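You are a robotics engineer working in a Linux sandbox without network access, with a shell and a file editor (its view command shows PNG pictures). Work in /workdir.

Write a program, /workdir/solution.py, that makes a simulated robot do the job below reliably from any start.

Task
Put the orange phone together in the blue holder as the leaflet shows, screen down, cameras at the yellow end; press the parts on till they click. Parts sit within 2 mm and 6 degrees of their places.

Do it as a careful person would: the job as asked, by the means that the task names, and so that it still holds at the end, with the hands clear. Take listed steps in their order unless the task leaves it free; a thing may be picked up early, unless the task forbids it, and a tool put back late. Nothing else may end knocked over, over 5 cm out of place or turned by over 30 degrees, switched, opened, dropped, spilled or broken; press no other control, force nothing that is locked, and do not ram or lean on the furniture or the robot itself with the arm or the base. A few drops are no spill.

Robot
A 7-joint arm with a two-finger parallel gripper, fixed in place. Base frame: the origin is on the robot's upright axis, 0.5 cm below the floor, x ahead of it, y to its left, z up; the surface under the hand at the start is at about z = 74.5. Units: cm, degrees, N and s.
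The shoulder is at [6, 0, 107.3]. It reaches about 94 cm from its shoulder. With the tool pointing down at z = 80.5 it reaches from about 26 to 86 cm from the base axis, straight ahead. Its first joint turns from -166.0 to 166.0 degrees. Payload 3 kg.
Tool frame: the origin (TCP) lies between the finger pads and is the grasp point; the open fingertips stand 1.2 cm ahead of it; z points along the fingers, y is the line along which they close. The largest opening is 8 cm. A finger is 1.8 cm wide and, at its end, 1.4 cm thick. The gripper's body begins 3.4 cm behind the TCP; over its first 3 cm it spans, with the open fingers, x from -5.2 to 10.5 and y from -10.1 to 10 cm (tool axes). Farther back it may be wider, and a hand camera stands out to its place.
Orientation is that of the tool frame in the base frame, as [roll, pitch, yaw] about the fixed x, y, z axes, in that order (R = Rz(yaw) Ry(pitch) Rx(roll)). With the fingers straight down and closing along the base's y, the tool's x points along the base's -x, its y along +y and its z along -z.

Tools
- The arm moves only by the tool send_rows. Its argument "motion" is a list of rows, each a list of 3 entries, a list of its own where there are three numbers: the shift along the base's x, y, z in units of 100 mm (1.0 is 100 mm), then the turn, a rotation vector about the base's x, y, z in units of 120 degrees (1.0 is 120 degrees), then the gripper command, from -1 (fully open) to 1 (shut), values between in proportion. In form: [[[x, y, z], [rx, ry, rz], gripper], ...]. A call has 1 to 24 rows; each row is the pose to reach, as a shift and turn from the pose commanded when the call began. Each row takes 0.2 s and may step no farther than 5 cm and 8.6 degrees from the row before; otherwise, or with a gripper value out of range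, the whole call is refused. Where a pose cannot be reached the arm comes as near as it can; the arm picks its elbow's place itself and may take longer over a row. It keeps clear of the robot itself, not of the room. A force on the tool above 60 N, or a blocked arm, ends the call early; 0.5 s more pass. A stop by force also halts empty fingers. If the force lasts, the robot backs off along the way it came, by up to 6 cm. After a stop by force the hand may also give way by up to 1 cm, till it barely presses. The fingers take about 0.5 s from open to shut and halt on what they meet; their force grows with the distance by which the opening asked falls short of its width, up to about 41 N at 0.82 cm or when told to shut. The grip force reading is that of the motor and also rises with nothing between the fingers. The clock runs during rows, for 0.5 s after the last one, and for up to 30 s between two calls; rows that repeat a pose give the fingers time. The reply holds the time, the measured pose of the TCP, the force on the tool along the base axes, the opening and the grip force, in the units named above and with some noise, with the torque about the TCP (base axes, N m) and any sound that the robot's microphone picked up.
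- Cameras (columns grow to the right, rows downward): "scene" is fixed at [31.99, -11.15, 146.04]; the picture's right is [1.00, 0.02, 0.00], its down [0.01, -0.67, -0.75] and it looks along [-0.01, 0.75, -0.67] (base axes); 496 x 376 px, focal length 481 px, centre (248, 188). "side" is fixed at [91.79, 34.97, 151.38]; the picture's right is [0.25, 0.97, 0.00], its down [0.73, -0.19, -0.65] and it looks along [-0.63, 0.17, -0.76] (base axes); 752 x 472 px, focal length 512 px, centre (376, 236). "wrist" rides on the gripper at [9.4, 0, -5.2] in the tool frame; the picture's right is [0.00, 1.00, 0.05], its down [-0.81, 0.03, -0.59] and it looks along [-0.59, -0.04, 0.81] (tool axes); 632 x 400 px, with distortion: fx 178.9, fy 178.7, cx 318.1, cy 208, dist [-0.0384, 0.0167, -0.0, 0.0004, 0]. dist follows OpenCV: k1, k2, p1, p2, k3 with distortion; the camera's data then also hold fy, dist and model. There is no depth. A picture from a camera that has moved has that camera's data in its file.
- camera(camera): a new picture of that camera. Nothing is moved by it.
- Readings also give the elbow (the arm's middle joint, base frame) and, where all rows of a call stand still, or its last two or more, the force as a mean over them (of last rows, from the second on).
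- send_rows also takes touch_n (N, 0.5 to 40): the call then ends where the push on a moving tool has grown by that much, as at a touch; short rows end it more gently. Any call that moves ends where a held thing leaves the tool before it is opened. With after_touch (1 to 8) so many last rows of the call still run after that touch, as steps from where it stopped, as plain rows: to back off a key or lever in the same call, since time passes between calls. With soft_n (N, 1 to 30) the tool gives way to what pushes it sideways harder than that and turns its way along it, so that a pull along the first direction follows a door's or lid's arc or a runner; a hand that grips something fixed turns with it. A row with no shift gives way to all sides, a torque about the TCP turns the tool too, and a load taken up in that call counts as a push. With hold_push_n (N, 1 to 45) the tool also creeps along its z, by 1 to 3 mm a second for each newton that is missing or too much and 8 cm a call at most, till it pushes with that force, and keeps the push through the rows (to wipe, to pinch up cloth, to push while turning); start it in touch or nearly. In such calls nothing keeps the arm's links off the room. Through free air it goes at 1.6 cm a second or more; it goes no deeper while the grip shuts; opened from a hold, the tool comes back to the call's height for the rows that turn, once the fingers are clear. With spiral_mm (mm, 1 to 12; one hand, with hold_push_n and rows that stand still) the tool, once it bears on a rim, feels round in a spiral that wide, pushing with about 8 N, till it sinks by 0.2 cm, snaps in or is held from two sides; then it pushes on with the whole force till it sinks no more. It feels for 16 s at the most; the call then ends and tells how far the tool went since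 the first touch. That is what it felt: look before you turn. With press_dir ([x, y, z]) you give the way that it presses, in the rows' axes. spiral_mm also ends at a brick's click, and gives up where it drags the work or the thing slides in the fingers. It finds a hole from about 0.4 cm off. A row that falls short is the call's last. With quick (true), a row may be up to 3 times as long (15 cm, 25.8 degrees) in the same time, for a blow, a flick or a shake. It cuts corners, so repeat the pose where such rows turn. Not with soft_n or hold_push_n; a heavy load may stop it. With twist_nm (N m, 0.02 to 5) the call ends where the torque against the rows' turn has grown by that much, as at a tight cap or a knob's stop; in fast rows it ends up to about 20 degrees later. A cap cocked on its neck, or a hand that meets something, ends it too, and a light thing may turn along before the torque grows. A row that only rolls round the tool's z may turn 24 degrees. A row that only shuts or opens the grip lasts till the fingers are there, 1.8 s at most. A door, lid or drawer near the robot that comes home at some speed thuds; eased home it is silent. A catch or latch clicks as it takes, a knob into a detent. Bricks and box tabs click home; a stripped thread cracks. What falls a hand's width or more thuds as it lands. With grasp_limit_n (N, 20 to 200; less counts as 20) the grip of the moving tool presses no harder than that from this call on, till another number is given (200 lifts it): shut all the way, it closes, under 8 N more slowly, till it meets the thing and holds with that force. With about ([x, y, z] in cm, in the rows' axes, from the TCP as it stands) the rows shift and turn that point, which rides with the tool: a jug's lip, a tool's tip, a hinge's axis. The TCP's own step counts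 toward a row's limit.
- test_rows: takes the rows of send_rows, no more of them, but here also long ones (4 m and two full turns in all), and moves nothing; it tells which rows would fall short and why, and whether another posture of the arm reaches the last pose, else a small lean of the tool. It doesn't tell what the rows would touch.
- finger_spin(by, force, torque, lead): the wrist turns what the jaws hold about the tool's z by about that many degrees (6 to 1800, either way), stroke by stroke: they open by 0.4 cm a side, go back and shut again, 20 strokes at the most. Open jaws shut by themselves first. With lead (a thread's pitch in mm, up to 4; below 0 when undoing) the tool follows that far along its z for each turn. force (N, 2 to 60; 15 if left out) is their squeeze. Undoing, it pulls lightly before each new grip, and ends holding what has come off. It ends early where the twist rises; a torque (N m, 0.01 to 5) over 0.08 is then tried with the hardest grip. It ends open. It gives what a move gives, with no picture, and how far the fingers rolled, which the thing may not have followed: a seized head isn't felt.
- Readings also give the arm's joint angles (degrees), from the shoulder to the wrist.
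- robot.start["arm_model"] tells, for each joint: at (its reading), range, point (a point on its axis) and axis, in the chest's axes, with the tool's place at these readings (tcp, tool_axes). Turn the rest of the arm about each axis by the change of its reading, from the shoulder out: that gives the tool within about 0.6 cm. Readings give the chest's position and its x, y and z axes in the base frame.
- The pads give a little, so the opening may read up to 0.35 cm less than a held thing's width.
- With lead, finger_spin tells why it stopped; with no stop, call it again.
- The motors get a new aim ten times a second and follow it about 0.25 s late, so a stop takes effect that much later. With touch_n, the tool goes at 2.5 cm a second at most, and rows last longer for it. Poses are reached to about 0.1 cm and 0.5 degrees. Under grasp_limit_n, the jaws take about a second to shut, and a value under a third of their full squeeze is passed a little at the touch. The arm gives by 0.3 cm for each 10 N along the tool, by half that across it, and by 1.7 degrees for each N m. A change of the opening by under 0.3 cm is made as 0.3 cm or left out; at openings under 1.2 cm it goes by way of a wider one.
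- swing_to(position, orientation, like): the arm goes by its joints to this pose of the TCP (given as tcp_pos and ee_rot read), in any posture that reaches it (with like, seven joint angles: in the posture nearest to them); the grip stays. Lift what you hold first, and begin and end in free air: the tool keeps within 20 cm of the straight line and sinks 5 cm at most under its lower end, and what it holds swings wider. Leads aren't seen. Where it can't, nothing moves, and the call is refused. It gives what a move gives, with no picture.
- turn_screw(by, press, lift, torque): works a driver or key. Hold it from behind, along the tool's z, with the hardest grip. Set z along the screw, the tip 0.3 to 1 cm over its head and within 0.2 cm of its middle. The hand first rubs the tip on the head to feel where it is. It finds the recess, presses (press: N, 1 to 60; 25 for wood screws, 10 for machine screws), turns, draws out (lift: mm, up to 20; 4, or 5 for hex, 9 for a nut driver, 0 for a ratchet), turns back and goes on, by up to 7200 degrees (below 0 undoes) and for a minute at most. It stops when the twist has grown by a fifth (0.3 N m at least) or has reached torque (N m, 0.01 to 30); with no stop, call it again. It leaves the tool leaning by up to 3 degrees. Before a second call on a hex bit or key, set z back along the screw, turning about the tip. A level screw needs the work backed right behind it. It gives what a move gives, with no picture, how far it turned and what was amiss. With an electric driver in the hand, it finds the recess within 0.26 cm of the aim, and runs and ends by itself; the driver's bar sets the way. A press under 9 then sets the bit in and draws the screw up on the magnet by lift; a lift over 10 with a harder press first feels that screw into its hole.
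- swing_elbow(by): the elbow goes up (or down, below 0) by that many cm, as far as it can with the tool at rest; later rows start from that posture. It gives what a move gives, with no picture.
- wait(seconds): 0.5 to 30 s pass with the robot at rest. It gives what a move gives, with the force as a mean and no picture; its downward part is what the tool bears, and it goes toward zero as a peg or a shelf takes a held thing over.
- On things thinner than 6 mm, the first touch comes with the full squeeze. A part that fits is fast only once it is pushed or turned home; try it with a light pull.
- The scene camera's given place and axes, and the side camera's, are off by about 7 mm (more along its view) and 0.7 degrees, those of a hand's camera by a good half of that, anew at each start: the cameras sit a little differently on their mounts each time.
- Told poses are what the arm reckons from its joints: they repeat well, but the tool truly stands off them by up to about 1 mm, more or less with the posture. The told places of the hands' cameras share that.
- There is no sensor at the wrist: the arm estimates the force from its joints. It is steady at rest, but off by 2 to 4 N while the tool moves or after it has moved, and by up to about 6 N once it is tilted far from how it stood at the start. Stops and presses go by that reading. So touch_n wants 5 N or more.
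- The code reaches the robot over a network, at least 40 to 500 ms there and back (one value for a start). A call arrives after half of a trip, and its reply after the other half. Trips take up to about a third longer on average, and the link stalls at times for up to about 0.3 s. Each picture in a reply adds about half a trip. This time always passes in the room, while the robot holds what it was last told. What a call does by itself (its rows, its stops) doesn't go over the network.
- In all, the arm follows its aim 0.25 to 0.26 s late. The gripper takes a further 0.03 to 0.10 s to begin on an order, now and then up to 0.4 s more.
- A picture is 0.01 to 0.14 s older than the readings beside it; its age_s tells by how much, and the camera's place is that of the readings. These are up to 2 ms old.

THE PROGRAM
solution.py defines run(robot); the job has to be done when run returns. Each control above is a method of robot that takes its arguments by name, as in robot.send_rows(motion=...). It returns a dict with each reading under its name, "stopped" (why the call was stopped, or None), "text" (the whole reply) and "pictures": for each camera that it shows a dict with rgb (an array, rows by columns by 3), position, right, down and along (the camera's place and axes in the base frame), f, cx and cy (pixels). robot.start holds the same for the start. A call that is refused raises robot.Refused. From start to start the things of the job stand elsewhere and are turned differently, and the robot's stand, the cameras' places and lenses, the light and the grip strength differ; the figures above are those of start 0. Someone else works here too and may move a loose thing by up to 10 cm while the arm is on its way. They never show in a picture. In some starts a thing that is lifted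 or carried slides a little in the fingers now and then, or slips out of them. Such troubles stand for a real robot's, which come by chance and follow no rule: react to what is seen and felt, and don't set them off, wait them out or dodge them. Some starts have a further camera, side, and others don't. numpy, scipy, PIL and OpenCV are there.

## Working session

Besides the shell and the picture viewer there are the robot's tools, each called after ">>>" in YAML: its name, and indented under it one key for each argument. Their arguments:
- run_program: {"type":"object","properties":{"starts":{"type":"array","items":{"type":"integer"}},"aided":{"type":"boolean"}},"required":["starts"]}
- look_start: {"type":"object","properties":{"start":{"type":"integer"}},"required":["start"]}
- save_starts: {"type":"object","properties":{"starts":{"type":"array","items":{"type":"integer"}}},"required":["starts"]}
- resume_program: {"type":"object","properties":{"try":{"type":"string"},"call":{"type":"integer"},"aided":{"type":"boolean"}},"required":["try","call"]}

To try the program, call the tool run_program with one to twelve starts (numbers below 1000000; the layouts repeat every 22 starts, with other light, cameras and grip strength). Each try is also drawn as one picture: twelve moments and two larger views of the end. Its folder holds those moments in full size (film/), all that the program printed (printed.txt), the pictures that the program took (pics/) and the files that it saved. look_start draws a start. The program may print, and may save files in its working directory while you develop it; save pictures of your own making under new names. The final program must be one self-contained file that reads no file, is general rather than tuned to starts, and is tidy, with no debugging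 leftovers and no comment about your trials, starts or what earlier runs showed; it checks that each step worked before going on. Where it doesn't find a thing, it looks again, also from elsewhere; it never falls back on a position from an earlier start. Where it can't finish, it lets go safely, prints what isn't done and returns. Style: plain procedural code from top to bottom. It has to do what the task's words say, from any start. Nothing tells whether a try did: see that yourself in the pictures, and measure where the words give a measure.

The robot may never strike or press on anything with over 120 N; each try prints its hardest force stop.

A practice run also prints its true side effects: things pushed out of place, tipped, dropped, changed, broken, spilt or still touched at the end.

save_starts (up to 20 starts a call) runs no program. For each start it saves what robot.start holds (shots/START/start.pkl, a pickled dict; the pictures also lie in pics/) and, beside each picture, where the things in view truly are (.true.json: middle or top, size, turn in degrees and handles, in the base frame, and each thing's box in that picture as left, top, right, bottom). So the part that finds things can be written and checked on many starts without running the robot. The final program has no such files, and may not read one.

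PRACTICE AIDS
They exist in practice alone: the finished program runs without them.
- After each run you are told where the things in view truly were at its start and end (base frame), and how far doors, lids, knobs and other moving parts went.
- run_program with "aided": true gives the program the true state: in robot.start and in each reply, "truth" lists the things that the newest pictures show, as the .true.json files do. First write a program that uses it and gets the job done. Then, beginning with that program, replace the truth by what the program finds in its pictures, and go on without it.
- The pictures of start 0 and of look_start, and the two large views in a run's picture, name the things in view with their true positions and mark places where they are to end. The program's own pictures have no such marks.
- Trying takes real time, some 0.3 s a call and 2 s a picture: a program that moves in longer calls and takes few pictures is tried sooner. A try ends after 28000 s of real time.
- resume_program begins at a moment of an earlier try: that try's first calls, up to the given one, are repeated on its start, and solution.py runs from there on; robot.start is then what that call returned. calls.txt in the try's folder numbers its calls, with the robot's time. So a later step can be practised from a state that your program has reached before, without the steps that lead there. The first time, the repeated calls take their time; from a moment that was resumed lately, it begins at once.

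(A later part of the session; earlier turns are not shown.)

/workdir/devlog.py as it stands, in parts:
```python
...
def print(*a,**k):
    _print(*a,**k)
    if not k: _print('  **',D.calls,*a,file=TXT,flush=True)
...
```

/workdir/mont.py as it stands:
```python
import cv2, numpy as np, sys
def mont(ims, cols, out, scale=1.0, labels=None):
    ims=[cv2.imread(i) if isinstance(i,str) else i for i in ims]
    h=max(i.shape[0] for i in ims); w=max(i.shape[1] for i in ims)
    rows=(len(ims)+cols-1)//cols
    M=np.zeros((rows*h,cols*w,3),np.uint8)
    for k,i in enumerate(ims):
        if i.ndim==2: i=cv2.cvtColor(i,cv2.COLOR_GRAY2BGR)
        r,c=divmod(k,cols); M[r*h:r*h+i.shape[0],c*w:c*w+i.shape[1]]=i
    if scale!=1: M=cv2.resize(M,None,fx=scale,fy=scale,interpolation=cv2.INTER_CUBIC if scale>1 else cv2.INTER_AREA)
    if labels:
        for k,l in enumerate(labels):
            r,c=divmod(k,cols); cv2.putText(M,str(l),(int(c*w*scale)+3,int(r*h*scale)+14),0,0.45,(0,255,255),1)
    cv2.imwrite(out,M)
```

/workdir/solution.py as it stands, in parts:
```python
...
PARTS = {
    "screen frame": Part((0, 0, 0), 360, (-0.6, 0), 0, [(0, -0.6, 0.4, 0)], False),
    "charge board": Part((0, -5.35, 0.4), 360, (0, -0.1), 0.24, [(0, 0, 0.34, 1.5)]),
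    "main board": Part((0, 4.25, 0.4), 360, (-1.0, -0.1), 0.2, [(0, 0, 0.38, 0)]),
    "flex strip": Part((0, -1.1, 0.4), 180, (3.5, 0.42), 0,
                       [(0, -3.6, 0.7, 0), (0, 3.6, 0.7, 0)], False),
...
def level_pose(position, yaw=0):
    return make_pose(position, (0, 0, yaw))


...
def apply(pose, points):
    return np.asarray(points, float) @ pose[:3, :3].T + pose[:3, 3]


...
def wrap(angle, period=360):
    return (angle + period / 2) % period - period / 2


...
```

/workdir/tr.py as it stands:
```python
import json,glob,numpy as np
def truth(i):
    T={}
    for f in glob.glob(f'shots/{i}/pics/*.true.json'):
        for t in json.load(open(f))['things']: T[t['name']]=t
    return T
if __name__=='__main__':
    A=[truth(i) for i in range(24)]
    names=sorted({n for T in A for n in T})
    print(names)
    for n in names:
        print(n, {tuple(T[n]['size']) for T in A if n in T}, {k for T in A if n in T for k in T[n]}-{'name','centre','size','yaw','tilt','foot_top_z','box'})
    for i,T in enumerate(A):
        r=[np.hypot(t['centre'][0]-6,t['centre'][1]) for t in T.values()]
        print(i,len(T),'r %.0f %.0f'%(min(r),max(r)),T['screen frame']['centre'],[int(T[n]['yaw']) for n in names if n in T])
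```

>>> run_program:
  starts: [5016,5017,5019,5021,5023,5025,5027,5030,5034,5036]

```text
start 5016: the program ran to its end; ended at 1524 s after 997 calls; force stops 0; side effects: none; picture: runs/083_start5016/film.png
truly, at the start (base frame, cm): screen frame middle [27.0, 75.8, 76.6], turned 157.0 degrees; orange flex strip middle [51.2, 50.2, 76.4], turned -69.0 degrees; green main board middle [53.8, 58.1, 76.2], turned 125.0 degrees; blue charge board middle [44.7, 54.4, 76.4], turned 123.0 degrees; black earpiece middle [58.2, 47.9, 76.3], turned -71.0 degrees; silver memory module middle [48.0, 43.3, 76.2], turned 104.0 degrees; copper heat spreader middle [62.0, 37.6, 76.2], turned 129.0 degrees; large black camera middle [55.1, 40.1, 76.4], turned -81.0 degrees; small gold camera middle [52.8, 45.0, 76.4], turned 104.0 degrees; round vibration motor middle [56.9, 35.3, 76.3], turned -69.0 degrees; white loudspeaker middle [60.6, 42.1, 76.3], turned -63.0 degrees; yellow-edged battery middle [16.3, 82.6, 76.5], turned 158.0 degrees; charging coil middle [13.9, 73.4, 76.4], turned -13.0 degrees; orange back shell middle [5.0, 79.5, 76.6], turned 176.0 degrees; lens cover middle [49.6, 37.8, 76.3], turned 98.0 degrees; round fingerprint reader middle [51.5, 33.2, 76.3], turned -69.0 degrees
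truly, at the end (base frame, cm): screen frame middle [36.2, 66.0, 77.3], turned -37.0 degrees; orange flex strip middle [35.4, 65.1, 77.6], turned -36.0 degrees; green main board middle [38.9, 69.7, 77.4], turned -37.0 degrees; blue charge board middle [32.8, 61.5, 77.5], turned -37.0 degrees; black earpiece middle [41.0, 69.6, 77.8], turned -37.0 degrees; silver memory module middle [39.7, 68.3, 77.7], turned 143.0 degrees; copper heat spreader middle [37.6, 69.9, 77.7], turned 144.0 degrees; large black camera middle [38.2, 71.8, 77.8], turned -37.0 degrees; small gold camera middle [39.5, 70.8, 77.8], turned 143.0 degrees; round vibration motor middle [31.3, 62.2, 77.7], turned -48.0 degrees; white loudspeaker middle [33.9, 60.3, 77.8], turned -37.0 degrees; yellow-edged battery middle [35.5, 65.1, 77.6], turned -37.0 degrees; charging coil middle [35.5, 65.1, 77.8], turned -37.0 degrees; orange back shell middle [36.2, 66.0, 77.7], turned -36.0 degrees; lens cover middle [38.8, 71.3, 78.5], turned 143.0 degrees; round fingerprint reader middle [37.7, 68.2, 78.4], turned -48.0 degrees

start 5017: the program ran to its end; ended at 1462 s after 914 calls; force stops 0; side effects: none; picture: runs/083_start5017/film.png
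truly, at the start (base frame, cm): screen frame middle [64.8, 5.9, 75.2], turned -82.0 degrees; orange flex strip middle [51.4, 39.6, 75.1], turned 99.0 degrees; green main board middle [47.6, 32.5, 75.0], turned -108.0 degrees; blue charge board middle [57.1, 34.7, 75.1], turned 101.0 degrees; black earpiece middle [44.8, 43.7, 75.0], turned 99.0 degrees; silver memory module middle [43.9, 48.9, 75.0], turned 99.0 degrees; copper heat spreader middle [43.1, 53.9, 74.9], turned -81.0 degrees; large black camera middle [54.8, 56.2, 75.1], turned 111.0 degrees; small gold camera middle [49.7, 49.9, 75.1], turned 99.0 degrees; round vibration motor middle [48.8, 55.1, 75.0], turned 99.0 degrees; white loudspeaker middle [56.4, 45.6, 75.0], turned 99.0 degrees; yellow-edged battery middle [62.0, -6.1, 75.1], turned 98.0 degrees; charging coil middle [71.3, -5.4, 75.0], turned -71.0 degrees; orange back shell middle [67.3, -15.5, 75.2], turned -79.0 degrees; lens cover middle [55.5, 51.4, 75.0], turned 116.0 degrees; round fingerprint reader middle [50.7, 44.7, 75.0], turned -75.0 degrees
truly, at the end (base frame, cm): screen frame middle [65.3, 21.8, 75.8], turned -89.0 degrees; orange flex strip middle [64.2, 21.8, 76.2], turned 92.0 degrees; green main board middle [69.6, 21.9, 76.0], turned -89.0 degrees; blue charge board middle [59.9, 21.7, 76.1], turned -89.0 degrees; black earpiece middle [70.9, 20.2, 76.3], turned 91.0 degrees; silver memory module middle [69.1, 20.4, 76.3], turned 92.0 degrees; copper heat spreader middle [69.1, 23.0, 76.2], turned -89.0 degrees; large black camera middle [70.8, 23.6, 76.4], turned 91.0 degrees; small gold camera middle [70.8, 22.0, 76.4], turned 88.0 degrees; round vibration motor middle [59.6, 23.2, 76.3], turned -60.0 degrees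; white loudspeaker middle [59.7, 20.1, 76.3], turned 91.0 degrees; yellow-edged battery middle [64.2, 21.8, 76.2], turned -89.0 degrees; charging coil middle [64.2, 21.8, 76.4], turned -90.0 degrees; orange back shell middle [65.3, 21.8, 76.3], turned -89.0 degrees; lens cover middle [70.8, 22.9, 77.0], turned 91.0 degrees; round fingerprint reader middle [67.8, 21.8, 77.0], turned -111.0 degrees

start 5019: the program ran to its end; ended at 1800 s after 1015 calls; force stops 0; side effects: none; picture: runs/083_start5019/film.png
truly, at the start (base frame, cm): screen frame middle [30.6, 70.3, 75.3], turned -66.0 degrees; orange flex strip middle [62.1, 44.2, 75.5], turned 150.0 degrees; green main board middle [60.8, 52.3, 75.3], turned 120.0 degrees; blue charge board middle [54.6, 46.1, 75.4], turned -37.0 degrees; black earpiece middle [70.4, 44.2, 75.4], turned 138.0 degrees; silver memory module middle [74.5, 40.0, 75.3], turned -44.0 degrees; copper heat spreader middle [78.9, 35.7, 75.3], turned 118.0 degrees; large black camera middle [66.3, 40.1, 75.4], turned -46.0 degrees; small gold camera middle [70.2, 27.4, 75.4], turned -68.0 degrees; round vibration motor middle [74.5, 31.5, 75.4], turned -46.0 degrees; white loudspeaker middle [62.3, 36.5, 75.4], turned 135.0 degrees; yellow-edged battery middle [29.5, 79.3, 75.2], turned -59.0 degrees; charging coil middle [21.8, 74.7, 75.1], turned 118.0 degrees; orange back shell middle [20.2, 84.2, 75.3], turned 136.0 degrees; lens cover middle [66.0, 31.5, 75.4], turned -50.0 degrees; round fingerprint reader middle [70.4, 35.8, 75.3], turned -59.0 degrees
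truly, at the end (base frame, cm): screen frame middle [47.4, 60.6, 75.9], turned -51.0 degrees; orange flex strip middle [46.6, 60.0, 76.2], turned 129.0 degrees; green main board middle [50.5, 63.1, 76.0], turned -51.0 degrees; blue charge board middle [43.5, 57.5, 76.1], turned -51.0 degrees; black earpiece middle [52.3, 62.6, 76.3], turned 129.0 degrees; silver memory module middle [50.9, 61.8, 76.3], turned -53.0 degrees; copper heat spreader middle [49.5, 63.6, 76.2], turned 129.0 degrees; large black camera middle [50.4, 65.0, 76.4], turned -51.0 degrees; small gold camera middle [51.3, 63.9, 76.4], turned -51.0 degrees; round vibration motor middle [42.5, 58.5, 76.3], turned -42.0 degrees; white loudspeaker middle [44.2, 56.2, 76.3], turned 127.0 degrees; yellow-edged battery middle [46.6, 60.0, 76.2], turned -52.0 degrees; charging coil middle [46.6, 60.0, 76.4], turned 129.0 degrees; orange back shell middle [47.4, 60.6, 76.3], turned -51.0 degrees; lens cover middle [50.8, 64.5, 76.9], turned -51.0 degrees; round fingerprint reader middle [49.2, 62.1, 76.9], turned -44.0 degrees
screen frame: it is not in the fingers

start 5021: the program ran to its end; ended at 1514 s after 881 calls; force stops 1, the hardest at 60 N; side effects: none; picture: runs/083_start5021/film.png
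truly, at the start (base frame, cm): screen frame middle [68.2, 10.4, 75.1], turned -99.0 degrees; orange flex strip middle [55.1, -18.6, 75.0], turned -72.0 degrees; green main board middle [57.8, -10.6, 74.8], turned -71.0 degrees; blue charge board middle [48.2, -13.6, 74.9], turned -82.0 degrees; black earpiece middle [62.9, -22.0, 74.9], turned 113.0 degrees; silver memory module middle [64.8, -27.6, 74.8], turned 98.0 degrees; copper heat spreader middle [66.2, -33.0, 74.8], turned -72.0 degrees; large black camera middle [60.6, -35.1, 74.9], turned 141.0 degrees; small gold camera middle [54.3, -36.4, 74.9], turned 124.0 degrees; round vibration motor middle [56.6, -23.7, 74.9], turned 84.0 degrees; white loudspeaker middle [51.1, -26.2, 74.9], turned -71.0 degrees; yellow-edged battery middle [73.6, 19.1, 75.0], turned -73.0 degrees; charging coil middle [65.0, 20.5, 74.9], turned 81.0 degrees; orange back shell middle [69.5, 30.2, 75.0], turned 68.0 degrees; lens cover middle [52.8, -31.0, 74.8], turned 102.0 degrees; round fingerprint reader middle [58.5, -29.6, 74.8], turned 91.0 degrees
truly, at the end (base frame, cm): screen frame middle [67.5, 0.5, 75.7], turned -101.0 degrees; orange flex strip middle [66.5, 0.7, 76.0], turned -100.0 degrees; green main board middle [71.6, -0.2, 75.8], turned -100.0 degrees; blue charge board middle [62.4, 1.5, 75.9], turned -101.0 degrees; black earpiece middle [72.4, -2.0, 76.1], turned 79.0 degrees; silver memory module middle [70.9, -1.5, 76.1], turned 80.0 degrees; copper heat spreader middle [71.3, 0.9, 76.0], turned -100.0 degrees; large black camera middle [73.0, 1.2, 76.2], turned 169.0 degrees; small gold camera middle [72.8, -0.3, 76.2], turned 169.0 degrees; round vibration motor middle [62.5, 2.9, 76.1], turned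 90.0 degrees; white loudspeaker middle [61.9, 0.0, 76.1], turned -101.0 degrees; yellow-edged battery middle [66.5, 0.7, 76.0], turned -101.0 degrees; charging coil middle [66.5, 0.7, 76.2], turned 80.0 degrees; orange back shell middle [67.5, 0.5, 76.1], turned -101.0 degrees; lens cover middle [72.9, 0.5, 76.7], turned 80.0 degrees; round fingerprint reader middle [69.9, 0.1, 76.7], turned 113.0 degrees

start 5023: the program ran to its end; ended at 1326 s after 872 calls; force stops 1, the hardest at 60 N; side effects: none; picture: runs/083_start5023/film.png
truly, at the start (base frame, cm): screen frame middle [23.5, 60.3, 76.7], turned 138.0 degrees; orange flex strip middle [52.8, 43.4, 76.6], turned -78.0 degrees; green main board middle [56.9, 51.4, 76.4], turned 70.0 degrees; blue charge board middle [46.4, 49.2, 76.5], turned 136.0 degrees; black earpiece middle [60.2, 38.9, 76.4], turned 85.0 degrees; silver memory module middle [61.2, 33.0, 76.4], turned -78.0 degrees; copper heat spreader middle [62.1, 27.0, 76.3], turned 107.0 degrees; large black camera middle [50.7, 24.8, 76.5], turned -75.0 degrees; small gold camera middle [55.4, 31.8, 76.5], turned -78.0 degrees; round vibration motor middle [56.7, 25.8, 76.4], turned -78.0 degrees; white loudspeaker middle [48.2, 36.4, 76.4], turned -78.0 degrees; yellow-edged battery middle [16.1, 70.8, 76.6], turned -31.0 degrees; charging coil middle [11.0, 61.9, 76.5], turned 139.0 degrees; orange back shell middle [3.8, 70.8, 76.7], turned -33.0 degrees; lens cover middle [49.0, 30.3, 76.4], turned 119.0 degrees; round fingerprint reader middle [53.9, 37.7, 76.4], turned -69.0 degrees
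truly, at the end (base frame, cm): screen frame middle [37.0, 60.2, 77.4], turned -41.0 degrees; orange flex strip middle [36.2, 59.3, 77.7], turned -41.0 degrees; green main board middle [40.0, 63.6, 77.5], turned -41.0 degrees; blue charge board middle [33.3, 55.9, 77.6], turned -41.0 degrees; silver memory module middle [40.8, 62.2, 77.8], turned -42.0 degrees; copper heat spreader middle [38.8, 63.9, 77.8], turned 134.0 degrees; large black camera middle [39.5, 65.8, 77.9], turned -41.0 degrees; white loudspeaker middle [34.3, 54.6, 77.9], turned -42.0 degrees; yellow-edged battery middle [36.3, 59.3, 77.7], turned -41.0 degrees; charging coil middle [36.3, 59.3, 77.9], turned 139.0 degrees; orange back shell middle [37.0, 60.2, 77.8], turned -41.0 degrees; lens cover middle [40.1, 65.3, 78.6], turned 138.0 degrees; round fingerprint reader middle [38.8, 62.2, 78.5], turned -51.0 degrees; leaflet middle [57.1, 77.7, 86.9], turned -35.0 degrees; housing parts rest middle [13.5, 66.1, 75.9], turned -34.0 degrees; module rest middle [54.0, 38.3, 75.4], turned -78.0 degrees

start 5025: the program ran to its end; ended at 1525 s after 935 calls; force stops 1, the hardest at 60 N; side effects: none; picture: runs/083_start5025/film.png
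truly, at the start (base frame, cm): screen frame middle [15.0, 69.7, 75.6], turned 138.0 degrees; orange flex strip middle [43.8, 57.9, 75.4], turned -40.0 degrees; green main board middle [42.1, 65.3, 75.2], turned 144.0 degrees; blue charge board middle [36.6, 59.1, 75.3], turned 144.0 degrees; black earpiece middle [51.3, 58.7, 75.3], turned -40.0 degrees; silver memory module middle [44.5, 50.6, 75.2], turned 131.0 degrees; copper heat spreader middle [59.6, 51.8, 75.2], turned -40.0 degrees; large black camera middle [47.8, 54.6, 75.4], turned -40.0 degrees; small gold camera middle [52.0, 51.1, 75.4], turned -40.0 degrees; round vibration motor middle [56.1, 47.4, 75.3], turned -11.0 degrees; white loudspeaker middle [55.4, 54.8, 75.3], turned 145.0 degrees; yellow-edged battery middle [9.7, 78.3, 75.5], turned -33.0 degrees; charging coil middle [3.7, 70.7, 75.4], turned 146.0 degrees; orange back shell middle [-1.8, 82.1, 75.5], turned -24.0 degrees; lens cover middle [48.7, 46.7, 75.3], turned 122.0 degrees; round fingerprint reader middle [52.6, 43.2, 75.2], turned 146.0 degrees
truly, at the end (base frame, cm): screen frame middle [30.5, 70.6, 76.2], turned -38.0 degrees; orange flex strip middle [29.8, 69.7, 76.6], turned -38.0 degrees; green main board middle [33.4, 74.2, 76.4], turned -38.0 degrees; blue charge board middle [27.0, 66.1, 76.5], turned -38.0 degrees; black earpiece middle [35.5, 74.1, 76.7], turned -38.0 degrees; silver memory module middle [34.2, 72.9, 76.7], turned 143.0 degrees; copper heat spreader middle [32.1, 74.5, 76.7], turned -38.0 degrees; large black camera middle [32.7, 76.3, 76.8], turned -38.0 degrees; small gold camera middle [34.0, 75.3, 76.8], turned -37.0 degrees; round vibration motor middle [25.6, 66.9, 76.7], turned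 -5.0 degrees; white loudspeaker middle [28.2, 64.9, 76.8], turned 142.0 degrees; yellow-edged battery middle [29.8, 69.7, 76.6], turned -38.0 degrees; charging coil middle [29.8, 69.7, 76.8], turned 142.0 degrees; orange back shell middle [30.5, 70.6, 76.7], turned -38.0 degrees; lens cover middle [33.4, 75.8, 77.4], turned 142.0 degrees; round fingerprint reader middle [32.2, 72.7, 77.4], turned 159.0 degrees

start 5027: the program ran to its end; ended at 1433 s after 948 calls; force stops 3, the hardest at 60 N; side effects: none; picture: runs/083_start5027/film.png
truly, at the start (base frame, cm): screen frame middle [76.1, 10.5, 75.8], turned -63.0 degrees; orange flex strip middle [40.2, 66.8, 75.7], turned -106.0 degrees; green main board middle [42.2, 73.7, 75.5], turned -85.0 degrees; blue charge board middle [32.8, 70.5, 75.6], turned -63.0 degrees; black earpiece middle [45.9, 62.8, 75.6], turned 76.0 degrees; silver memory module middle [47.5, 57.6, 75.5], turned -68.0 degrees; copper heat spreader middle [49.5, 52.3, 75.5], turned 115.0 degrees; large black camera middle [37.4, 49.3, 75.7], turned 126.0 degrees; small gold camera middle [40.0, 60.8, 75.7], turned 104.0 degrees; round vibration motor middle [43.6, 50.8, 75.6], turned -101.0 degrees; white loudspeaker middle [34.7, 59.4, 75.6], turned -75.0 degrees; yellow-edged battery middle [76.0, 22.2, 75.6], turned 146.0 degrees; charging coil middle [66.4, 17.2, 75.6], turned 89.0 degrees; orange back shell middle [67.0, 30.6, 75.7], turned 119.0 degrees; lens cover middle [36.4, 53.9, 75.6], turned 111.0 degrees; round fingerprint reader middle [42.0, 55.9, 75.5], turned 93.0 degrees
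truly, at the end (base frame, cm): screen frame middle [56.7, 39.0, 76.4], turned -59.0 degrees; orange flex strip middle [55.7, 38.4, 76.8], turned -60.0 degrees; green main board middle [60.6, 41.3, 76.6], turned -59.0 degrees; blue charge board middle [51.7, 36.1, 76.7], turned -60.0 degrees; silver memory module middle [60.9, 39.8, 76.9], turned -59.0 degrees; copper heat spreader middle [59.5, 42.1, 76.8], turned 121.0 degrees; large black camera middle [60.8, 43.6, 77.0], turned 120.0 degrees; white loudspeaker middle [52.3, 34.5, 76.9], turned -58.0 degrees; yellow-edged battery middle [55.6, 38.4, 76.8], turned -59.0 degrees; charging coil middle [55.6, 38.4, 77.0], turned 121.0 degrees; orange back shell middle [56.7, 39.0, 76.9], turned -59.0 degrees; lens cover middle [61.2, 42.9, 77.6], turned 121.0 degrees; round fingerprint reader middle [59.0, 40.4, 77.6], turned 67.0 degrees; leaflet middle [84.7, 46.3, 86.5], turned -65.0 degrees; housing parts rest middle [71.2, 20.0, 74.9], turned -63.0 degrees; module rest middle [40.3, 61.5, 74.5], turned -75.0 degrees
memory module: it is not in the fingers

start 5030: the program ran to its end; ended at 1438 s after 951 calls; force stops 1, the hardest at 60 N; side effects: none; picture: runs/083_start5030/film.png
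truly, at the start (base frame, cm): screen frame middle [73.4, 9.9, 75.4], turned -48.0 degrees; orange flex strip middle [38.4, 62.1, 75.3], turned -24.0 degrees; green main board middle [33.8, 68.7, 75.2], turned -56.0 degrees; blue charge board middle [30.6, 60.8, 75.3], turned -26.0 degrees; black earpiece middle [46.4, 64.7, 75.2], turned -12.0 degrees; silver memory module middle [42.1, 54.6, 75.2], turned 81.0 degrees; copper heat spreader middle [56.5, 59.8, 75.1], turned -9.0 degrees; large black camera middle [51.8, 62.4, 75.3], turned 145.0 degrees; small gold camera middle [49.3, 57.3, 75.3], turned -24.0 degrees; round vibration motor middle [54.9, 54.9, 75.2], turned -24.0 degrees; white loudspeaker middle [44.1, 60.0, 75.2], turned 74.0 degrees; yellow-edged battery middle [69.9, 19.7, 75.3], turned 129.0 degrees; charging coil middle [63.4, 14.4, 75.2], turned 158.0 degrees; orange back shell middle [59.9, 23.1, 75.4], turned -59.0 degrees; lens cover middle [46.9, 51.9, 75.2], turned -7.0 degrees; round fingerprint reader middle [52.5, 49.7, 75.2], turned -26.0 degrees
truly, at the end (base frame, cm): screen frame middle [59.8, 41.1, 76.0], turned -55.0 degrees; orange flex strip middle [59.0, 40.5, 76.3], turned -55.0 degrees; green main board middle [63.1, 43.4, 76.1], turned -55.0 degrees; blue charge board middle [55.6, 38.2, 76.2], turned -55.0 degrees; black earpiece middle [65.0, 42.8, 76.4], turned -55.0 degrees; silver memory module middle [63.5, 42.1, 76.4], turned 126.0 degrees; copper heat spreader middle [62.1, 44.0, 76.3], turned -55.0 degrees; large black camera middle [63.2, 45.4, 76.5], turned 125.0 degrees; white loudspeaker middle [56.3, 36.9, 76.4], turned 125.0 degrees; yellow-edged battery middle [59.0, 40.5, 76.3], turned -55.0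 degrees; charging coil middle [59.0, 40.5, 76.5], turned 125.0 degrees; orange back shell middle [59.8, 41.1, 76.4], turned -55.0 degrees; lens cover middle [63.5, 44.9, 77.0], turned -54.0 degrees; round fingerprint reader middle [61.8, 42.5, 77.0], turned -43.0 degrees; leaflet middle [84.1, 52.2, 86.4], turned -64.0 degrees; module rest middle [43.2, 60.0, 74.2], turned -24.0 degrees
screen frame: it is not in the fingers

start 5034: the program ran to its end; ended at 1517 s after 887 calls; force stops 0; side effects: none; picture: runs/083_start5034/film.png
truly, at the start (base frame, cm): screen frame middle [15.4, 70.0, 75.9], turned -14.0 degrees; orange flex strip middle [39.8, 47.2, 75.7], turned 122.0 degrees; green main board middle [39.7, 56.8, 75.5], turned -36.0 degrees; blue charge board middle [32.9, 48.6, 75.7], turned 134.0 degrees; black earpiece middle [49.4, 50.0, 75.6], turned -37.0 degrees; silver memory module middle [53.5, 46.5, 75.5], turned 108.0 degrees; copper heat spreader middle [58.9, 43.5, 75.5], turned 129.0 degrees; large black camera middle [45.7, 44.9, 75.7], turned 150.0 degrees; small gold camera middle [50.4, 41.9, 75.7], turned -37.0 degrees; round vibration motor middle [51.4, 33.2, 75.6], turned -34.0 degrees; white loudspeaker middle [42.7, 40.6, 75.6], turned -60.0 degrees; yellow-edged battery middle [7.0, 76.9, 75.8], turned -178.0 degrees; charging coil middle [3.9, 67.6, 75.7], turned 6.0 degrees; orange back shell middle [-5.7, 72.9, 75.9], turned -30.0 degrees; lens cover middle [47.0, 37.0, 75.6], turned -1.0 degrees; module rest middle [45.5, 45.6, 74.6], turned -37.0 degrees
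truly, at the end (base frame, cm): screen frame middle [26.9, 64.4, 76.5], turned -33.0 degrees; orange flex strip middle [26.2, 63.4, 76.9], turned 147.0 degrees; green main board middle [29.3, 68.1, 76.7], turned -33.0 degrees; blue charge board middle [23.9, 59.7, 76.8], turned -33.0 degrees; black earpiece middle [31.4, 68.2, 77.0], turned -34.0 degrees; silver memory module middle [30.2, 66.9, 77.0], turned 146.0 degrees; copper heat spreader middle [28.0, 68.3, 76.9], turned 147.0 degrees; large black camera middle [28.5, 70.1, 77.1], turned 147.0 degrees; small gold camera middle [29.8, 69.2, 77.1], turned -33.0 degrees; round vibration motor middle [22.4, 60.4, 77.0], turned -18.0 degrees; white loudspeaker middle [25.1, 58.6, 77.1], turned -34.0 degrees; yellow-edged battery middle [26.3, 63.4, 76.9], turned -33.0 degrees; charging coil middle [26.3, 63.4, 77.1], turned -33.0 degrees; orange back shell middle [26.9, 64.4, 77.0], turned -33.0 degrees; lens cover middle [29.1, 69.7, 77.7], turned -33.0 degrees; round fingerprint reader middle [28.3, 66.6, 77.7], turned -29.0 degrees

start 5036: the program ran to its end; ended at 1698 s after 960 calls; force stops 0; side effects: none; picture: runs/083_start5036/film.png
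truly, at the start (base frame, cm): screen frame middle [14.2, 68.2, 76.0], turned 143.0 degrees; orange flex strip middle [38.1, 47.5, 75.8], turned -27.0 degrees; green main board middle [34.0, 55.2, 75.7], turned 5.0 degrees; blue charge board middle [29.8, 46.6, 75.8], turned 165.0 degrees; black earpiece middle [46.2, 49.9, 75.7], turned 158.0 degrees; silver memory module middle [51.8, 47.1, 75.7], turned 172.0 degrees; copper heat spreader middle [57.2, 44.2, 75.6], turned 144.0 degrees; large black camera middle [48.9, 41.7, 75.8], turned -34.0 degrees; small gold camera middle [43.6, 45.1, 75.8], turned 151.0 degrees; round vibration motor middle [54.4, 39.2, 75.7], turned -27.0 degrees; white loudspeaker middle [40.4, 39.2, 75.7], turned 176.0 degrees; yellow-edged battery middle [6.9, 79.2, 75.9], turned -35.0 degrees; charging coil middle [0.5, 70.8, 75.8], turned 154.0 degrees; orange back shell middle [-6.3, 80.1, 76.0], turned -52.0 degrees; lens cover middle [46.7, 36.5, 75.7], turned 173.0 degrees; round fingerprint reader middle [51.7, 33.9, 75.7], turned -32.0 degrees
truly, at the end (base frame, cm): screen frame middle [26.1, 66.8, 76.7], turned -36.0 degrees; orange flex strip middle [25.4, 65.9, 77.0], turned -36.0 degrees; green main board middle [28.8, 70.5, 76.8], turned -36.0 degrees; blue charge board middle [22.7, 62.2, 77.0], turned -36.0 degrees; black earpiece middle [31.0, 70.5, 77.2], turned 144.0 degrees; silver memory module middle [29.7, 69.2, 77.1], turned 144.0 degrees; large black camera middle [28.1, 72.6, 77.3], turned -36.0 degrees; small gold camera middle [29.4, 71.6, 77.3], turned 144.0 degrees; white loudspeaker middle [23.9, 61.0, 77.2], turned 144.0 degrees; yellow-edged battery middle [25.4, 65.9, 77.0], turned -36.0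 degrees; charging coil middle [25.4, 65.9, 77.2], turned 144.0 degrees; orange back shell middle [26.1, 66.8, 77.1], turned -36.0 degrees; lens cover middle [28.7, 72.2, 77.9], turned 145.0 degrees; round fingerprint reader middle [27.7, 69.0, 77.9], turned -12.0 degrees; leaflet middle [43.5, 82.5, 86.7], turned -57.0 degrees; housing parts rest middle [4.0, 75.0, 75.2], turned -35.0 degrees
```

```bash
cd /workdir; cp solution.py final_083.py; ls runs/083_start5023 runs/083_start5023/pics | head -12; ls runs/083_start5023/pics | wc -l; cat > end83.txt <<'E'
5016 36.2 66.0 77.3 -37|flex 35.4 65.1 77.6 -36|main 38.9 69.7 77.4 -37|charge b 32.8 61.5 77.5 -37|ear 41.0 69.6 77.8 -37|mem 39.7 68.3 77.7 143|heat 37.6 69.9 77.7 144|large 38.2 71.8 77.8 -37|small 39.5 70.8 77.8 143|vib 31.3 62.2 77.7 -48|loud 33.9 60.3 77.8 -37|batt 35.5 65.1 77.6 -37|charging 35.5 65.1 77.8 -37|back 36.2 66.0 77.7 -36|lens 38.8 71.3 78.5 143|fing 37.7 68.2 78.4 -48
5017 65.3 21.8 75.8 -89|flex 64.2 21.8 76.2 92|main 69.6 21.9 76.0 -89|charge b 59.9 21.7 76.1 -89|ear 70.9 20.2 76.3 91|mem 69.1 20.4 76.3 92|heat 69.1 23.0 76.2 -89|large 70.8 23.6 76.4 91|small 70.8 22.0 76.4 88|vib 59.6 23.2 76.3 -60|loud 59.7 20.1 76.3 91|batt 64.2 21.8 76.2 -89|charging 64.2 21.8 76.4 -90|back 65.3 21.8 76.3 -89|lens 70.8 22.9 77.0 91|fing 67.8 21.8 77.0 -111
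5019 47.4 60.6 75.9 -51|flex 46.6 60.0 76.2 129|main 50.5 63.1 76.0 -51|charge b 43.5 57.5 76.1 -51|ear 52.3 62.6 76.3 129|mem 50.9 61.8 76.3 -53|heat 49.5 63.6 76.2 129|large 50.4 65.0 76.4 -51|small 51.3 63.9 76.4 -51|vib 42.5 58.5 76.3 -42|loud 44.2 56.2 76.3 127|batt 46.6 60.0 76.2 -52|charging 46.6 60.0 76.4 129|back 47.4 60.6 76.3 -51|lens 50.8 64.5 76.9 -51|fing 49.2 62.1 76.9 -44
5021 67.5 0.5 75.7 -101|flex 66.5 0.7 76.0 -100|main 71.6 -0.2 75.8 -100|charge b 62.4 1.5 75.9 -101|ear 72.4 -2.0 76.1 79|mem 70.9 -1.5 76.1 80|heat 71.3 0.9 76.0 -100|large 73.0 1.2 76.2 169|small 72.8 -0.3 76.2 169|vib 62.5 2.9 76.1 90|loud 61.9 0.0 76.1 -101|batt 66.5 0.7 76.0 -101|charging 66.5 0.7 76.2 80|back 67.5 0.5 76.1 -101|lens 72.9 0.5 76.7 80|fing 69.9 0.1 76.7 113
5023 37.0 60.2 77.4 -41|flex 36.2 59.3 77.7 -41|main 40.0 63.6 77.5 -41|charge b 33.3 55.9 77.6 -41|mem 40.8 62.2 77.8 -42|heat 38.8 63.9 77.8 134|large 39.5 65.8 77.9 -41|loud 34.3 54.6 77.9 -42|batt 36.3 59.3 77.7 -41|charging 36.3 59.3 77.9 139|back 37.0 60.2 77.8 -41|lens 40.1 65.3 78.6 138|fing 38.8 62.2 78.5 -51
5025 30.5 70.6 76.2 -38|flex 29.8 69.7 76.6 -38|main 33.4 74.2 76.4 -38|charge b 27.0 66.1 76.5 -38|ear 35.5 74.1 76.7 -38|mem 34.2 72.9 76.7 143|heat 32.1 74.5 76.7 -38|large 32.7 76.3 76.8 -38|small 34.0 75.3 76.8 -37|vib 25.6 66.9 76.7 -5|loud 28.2 64.9 76.8 142|batt 29.8 69.7 76.6 -38|charging 29.8 69.7 76.8 142|back 30.5 70.6 76.7 -38|lens 33.4 75.8 77.4 142|fing 32.2 72.7 77.4 159
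5027 56.7 39.0 76.4 -59|flex 55.7 38.4 76.8 -60|main 60.6 41.3 76.6 -59|charge b 51.7 36.1 76.7 -60|mem 60.9 39.8 76.9 -59|heat 59.5 42.1 76.8 121|large 60.8 43.6 77.0 120|loud 52.3 34.5 76.9 -58|batt 55.6 38.4 76.8 -59|charging 55.6 38.4 77.0 121|back 56.7 39.0 76.9 -59|lens 61.2 42.9 77.6 121|fing 59.0 40.4 77.6 67
5030 59.8 41.1 76.0 -55|flex 59.0 40.5 76.3 -55|main 63.1 43.4 76.1 -55|charge b 55.6 38.2 76.2 -55|ear 65.0 42.8 76.4 -55|mem 63.5 42.1 76.4 126|heat 62.1 44.0 76.3 -55|large 63.2 45.4 76.5 125|loud 56.3 36.9 76.4 125|batt 59.0 40.5 76.3 -55|charging 59.0 40.5 76.5 125|back 59.8 41.1 76.4 -55|lens 63.5 44.9 77.0 -54|fing 61.8 42.5 77.0 -43
5034 26.9 64.4 76.5 -33|flex 26.2 63.4 76.9 147|main 29.3 68.1 76.7 -33|charge b 23.9 59.7 76.8 -33|ear 31.4 68.2 77.0 -34|mem 30.2 66.9 77.0 146|heat 28.0 68.3 76.9 147|large 28.5 70.1 77.1 147|small 29.8 69.2 77.1 -33|vib 22.4 60.4 77.0 -18|loud 25.1 58.6 77.1 -34|batt 26.3 63.4 76.9 -33|charging 26.3 63.4 77.1 -33|back 26.9 64.4 77.0 -33|lens 29.1 69.7 77.7 -33|fing 28.3 66.6 77.7 -29
5036 26.1 66.8 76.7 -36|flex 25.4 65.9 77.0 -36|main 28.8 70.5 76.8 -36|charge b 22.7 62.2 77.0 -36|ear 31.0 70.5 77.2 144|mem 29.7 69.2 77.1 144|large 28.1 72.6 77.3 -36|small 29.4 71.6 77.3 144|loud 23.9 61.0 77.2 144|batt 25.4 65.9 77.0 -36|charging 25.4 65.9 77.2 144|back 26.1 66.8 77.1 -36|lens 28.7 72.2 77.9 145|fing 27.7 69.0 77.9 -12
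E
cat > endm.py <<'E'
from ld import *
import sys
for l in open(sys.argv[1]):
    h,*ps=l.strip().split('|');n,*f=map(float,h.split());F=level_pose(f[:3],f[3]);R=[]
    for p in ps:
        w=p.split();k=' '.join(w[:-4]);v=list(map(float,w[-4:]));name=[x for x in PARTS if x.startswith(k)][0]
        R.append((name,apply(np.linalg.inv(F),v[:3]),wrap(v[3]-f[3],PARTS[name].period),np.array(PARTS[name].seat)))
    s=sum(r[1][:2]@r[3][:2] for r in R)/sum(r[3][:2]@r[3][:2] for r in R)
    e=[(10*np.linalg.norm((r[1]-s*r[3])[:2]),r[0]) for r in R];a=[(abs(r[2]),r[0]) for r in R]
    print(int(n),'listed',len(R)+1,'scale %.3f'%s,'worst %.1f mm %s'%max(e),'| %.0f deg %s'%max(a),'| z',' '.join('%.0f'%(10*r[1][2]/s) for r in R))
E
python endm.py end83.txt
```

```text
runs/083_start5023:
calls.txt
film
film.png
pics
printed.txt
solution.py

runs/083_start5023/pics:
000_scene.json
000_scene.png
000_side.json
340
5016 listed 16 scale 1.059 worst 1.3 mm fingerprint reader | 1 deg heat spreader | z 3 1 2 5 4 4 5 5 4 5 3 5 4 11 10
5017 listed 16 scale 1.008 worst 0.7 mm fingerprint reader | 3 deg small camera | z 4 2 3 5 5 4 6 6 5 5 4 6 5 12 12
5019 listed 16 scale 0.927 worst 0.9 mm vibration motor | 2 deg memory module | z 3 1 2 4 4 3 5 5 4 4 3 5 4 11 11
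5021 listed 16 scale 0.967 worst 1.1 mm memory module | 1 deg memory module | z 3 1 2 4 4 3 5 5 4 4 3 5 4 10 10
5023 listed 13 scale 1.064 worst 1.1 mm heat spreader | 5 deg heat spreader | z 3 1 2 4 4 5 5 3 5 4 11 10
5025 listed 16 scale 1.066 worst 1.2 mm lens cover | 1 deg small camera | z 4 2 3 5 5 5 6 6 5 6 4 6 5 11 11
5027 listed 13 scale 1.072 worst 1.0 mm charge board | 1 deg loudspeaker | z 4 2 3 5 4 6 5 4 6 5 11 11
5030 listed 14 scale 0.949 worst 0.8 mm large camera | 1 deg memory module | z 3 1 2 4 4 3 5 4 3 5 4 11 11
5034 listed 16 scale 1.033 worst 0.9 mm flex strip | 1 deg memory module | z 4 2 3 5 5 4 6 6 5 6 4 6 5 12 12
5036 listed 14 scale 1.069 worst 0.5 mm flex strip | 1 deg lens cover | z 3 1 3 5 4 6 6 5 3 5 4 11 11
```

View /workdir/runs/083_start5023/film.png

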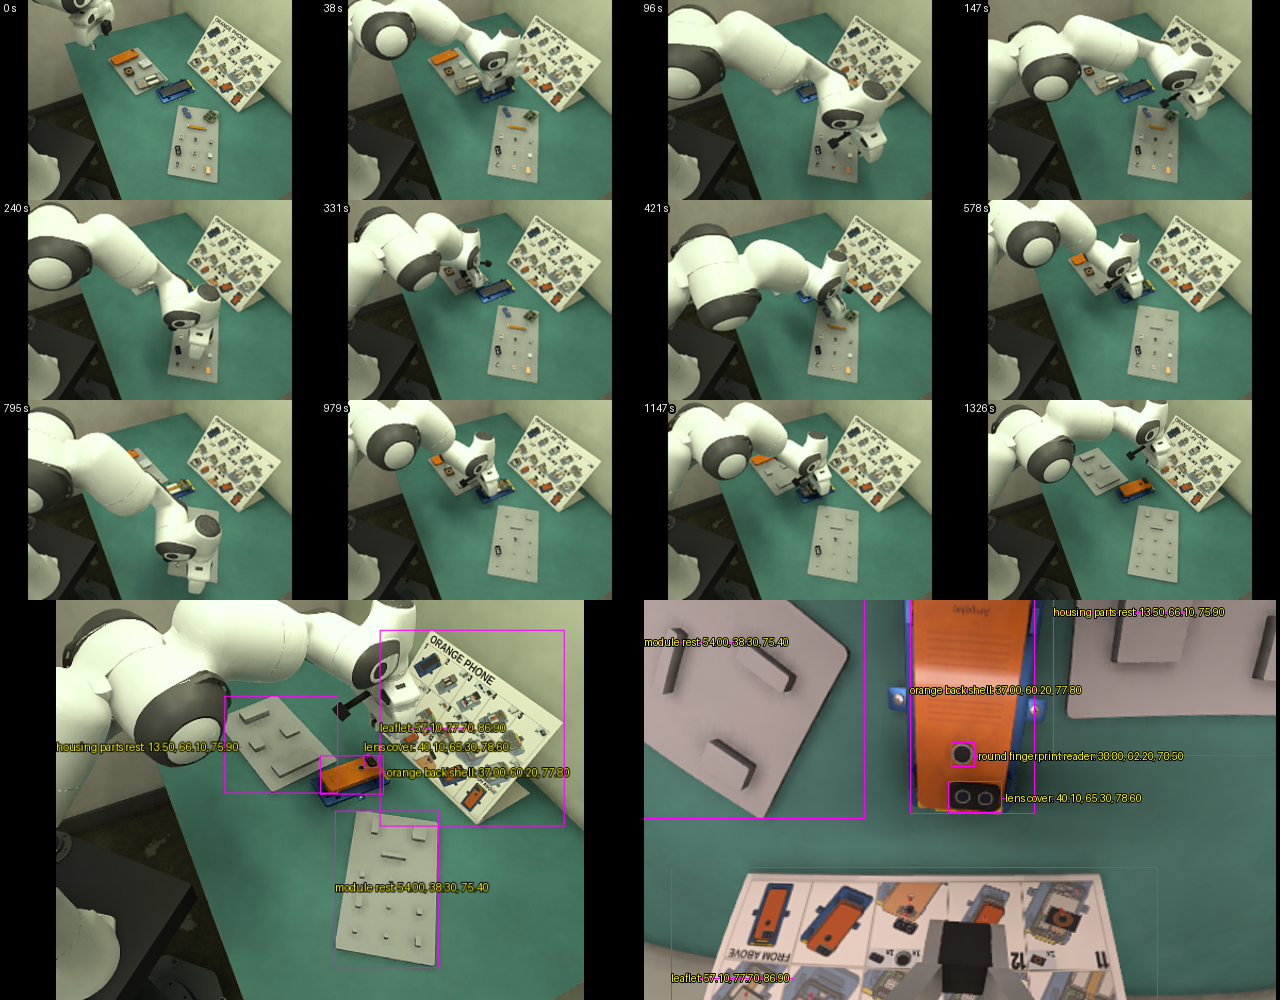

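```bash
cd /workdir && ls runs/083_start5023/pics | sed -n 5,12p; ls runs/083_start5023/pics | tail -2; cat $(ls runs/083_start5023/pics/*wrist.json | sed -n 60p) | tr -d ' \n' | cut -c1-600; echo; sed -n 1,40p src/4_vision.py; cat ld.py; grep -A34 "^def fit_camera" src/4_vision.py
```

```text
000_wrist.json
000_wrist.png
003_wrist.json
003_wrist.png
005_wrist.json
005_wrist.png
007_wrist.json
007_wrist.png
917_wrist.json
917_wrist.png
{"position":[57.59,35.04,85.45],"right":[-0.2619,0.9646,-0.0304],"down":[0.8353,0.2423,0.4935],"along":[0.4833,0.1038,-0.8692],"f":266.3,"cx":326.5,"cy":208.5,"fy":266.5,"dist":[-0.0492,-0.0046,-0.0009,0.0,0],"model":"radial","age_s":0.07}



# ---------------------------------------------------------------------------
# Finding and measuring things in pictures
# ---------------------------------------------------------------------------

def camera_pose(picture):
    pose = make_pose(picture["position"])
    axes = np.column_stack([picture[key] for key in ("right", "down", "along")])
    pose[:3, :3] = Rotation.from_matrix(axes).as_matrix()
    return pose


def make_view(picture, correction, zoom=1):
    """A picture ready to measure in; correction is the error of the camera's told pose."""
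    told = camera_pose(picture)
    image = cv2.resize(np.float32(picture["rgb"]), None, None, zoom, zoom, cv2.INTER_AREA)
    return SimpleNamespace(
        image=cv2.GaussianBlur(image, (0, 0), 0.6),
        clear=np.ones(image.shape[:2], np.float32),
        unknown=np.ones(image.shape[:2], np.float32),
        told=told, pose=told @ correction,
        focal=zoom * np.array([picture["f"], picture.get("fy", picture["f"])]),
        centre=zoom * np.add([picture["cx"], picture["cy"]], 0.5) - 0.5,
        distortion=np.array(picture.get("dist", np.zeros(5)), float))


def project(view, points, camera=None):
    """The pixels of base-frame points; far outside the picture for those that can't be seen."""
    camera = view.pose if camera is None else camera
    local = (points - camera[:3, 3]) @ camera[:3, :3]
    x, y = (np.clip(local[..., i] / np.maximum(local[..., 2], 1e-3), -3, 3) for i in (0, 1))
    k1, k2, p1, p2, k3 = view.distortion
    corner = 1.7 * np.sum((view.centre / view.focal) ** 2)      # the lens model ends there
    r2 = np.minimum(x * x + y * y, corner)
    gain = 1 + r2 * (k1 + r2 * (k2 + r2 * k3))
    u = x * gain + 2 * p1 * x * y + p2 * (r2 + 2 * x * x)
    v = y * gain + 2 * p2 * x * y + p1 * (r2 + 2 * y * y)
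    return np.stack([u, v], -1) * view.focal + view.centre

import pickle,numpy as np,cv2
from core import *
from mont import mont
from tr import truth
def load(s):
    D=pickle.load(open(f'runs/008_start{s}/views.pkl','rb'))
    for k in ('over','leaf','cal','sur'):
        for v in D[k]: v.image=v.image.astype(np.float32);v.clear=v.clear.astype(np.float32)
    return D
def bgr(v): return np.clip(v.image[:,:,::-1],0,255).astype(np.uint8).copy()
def ortho(v,P,w,h,res,z=0):
    a=(np.arange(int(w/res))+.5)*res-w/2;b=-((np.arange(int(h/res))+.5)*res-h/2)
    G=np.stack(list(np.meshgrid(a,b))+[np.full((len(b),len(a)),z)],-1)
    return np.clip(sample(v.image,project(v,apply(P,G)),cv2.INTER_CUBIC)[:,:,::-1],0,255).astype(np.uint8).copy()
TN={'screen frame':'screen frame','charge board':'blue charge board','main board':'green main board','flex strip':'orange flex strip','earpiece':'black earpiece','memory module':'silver memory module','heat spreader':'copper heat spreader','small camera':'small gold camera','large camera':'large black camera','loudspeaker':'white loudspeaker','vibration motor':'round vibration motor','battery':'yellow-edged battery','charging coil':'charging coil','back shell':'orange back shell','fingerprint reader':'round fingerprint reader','lens cover':'lens cover'}
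S8=(2,6,10,12,15,19,20,21)
def fit_camera(views, name, scale, guess):
    """Fit the camera's correction and the kit's scale to views of a level thing of known height.

    Gives the share of edges that agree, the scale, the thing's pose and the correction.
    """
    def solution(change):
        shift, turn, (x, y, yaw), (growth,) = np.split(change, (3, 6, 9))
        return (scale + 0.05 * growth, guess @ level_pose((x, y, 0), 5 * yaw),
                make_pose(shift, 0.4 * turn))

    def errors(change):
        size, pose, correction = solution(change)
        return np.concatenate([
            soften(edge_errors(edges, size, pose, edges.view.told @ correction), reach / 4)
            * edges.weight for edges in found] + [change])

    drawing, found = DRAWINGS[name], []
    for view in views:
        matches = [search(view, name, scale, raised(guess, height), 3, turn=15)
                   for height in np.arange(-2.5, 2.6, 0.5)]
        share, pose = max((fit([view], drawing, scale, pose, (0.5, 0.5, 0.5, 0.3, 0.3, 4))
                           for _, pose in matches), key=first)
        if share > 0.55:
            found.append(find_edges(view, drawing, scale, pose, 2))
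    change = np.zeros(10)
    for reach in (40, 4, 2.5, 1.5, 1.5):
        change = least_squares(errors, change, max_nfev=20).x
        size, pose, correction = solution(change)
        for view in views:
            view.pose = view.told @ correction
        found = [find_edges(view, drawing, size, pose, min(reach, 4)) for view in views]
    return agreeing_share(found, size, pose), size, pose, correction


def meeting_depth(base, ray, other):
```

```bash
cd /workdir && cmp solution.py final_083.py && echo same && wc -l solution.py && python chk.py; ls runs | tail -12
```

```text
same
2010 solution.py
unused {'run'}
unused local path {'last_heading'}
long [] lines 2010
['def footprint(job, name):', '    body = apply(raised(pose, 0.2), footprint(job, name))', '    cell, held = 0.5, apply(plan.held, footprint(job, name))', '    corners = apply(plan.held, footprint(job, name))', '            print(f"{name}: {trouble}")', '            print(f"{name}: {trouble}")', '        print(f"Not done: {trouble}. Parts not in the phone: {\', \'.join(missing) or \'none\'}.")']
081_start4026
082_start4026
083_start5016
083_start5017
083_start5019
083_start5021
083_start5023
083_start5025
083_start5027
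083_start5030
083_start5034
083_start5036
```

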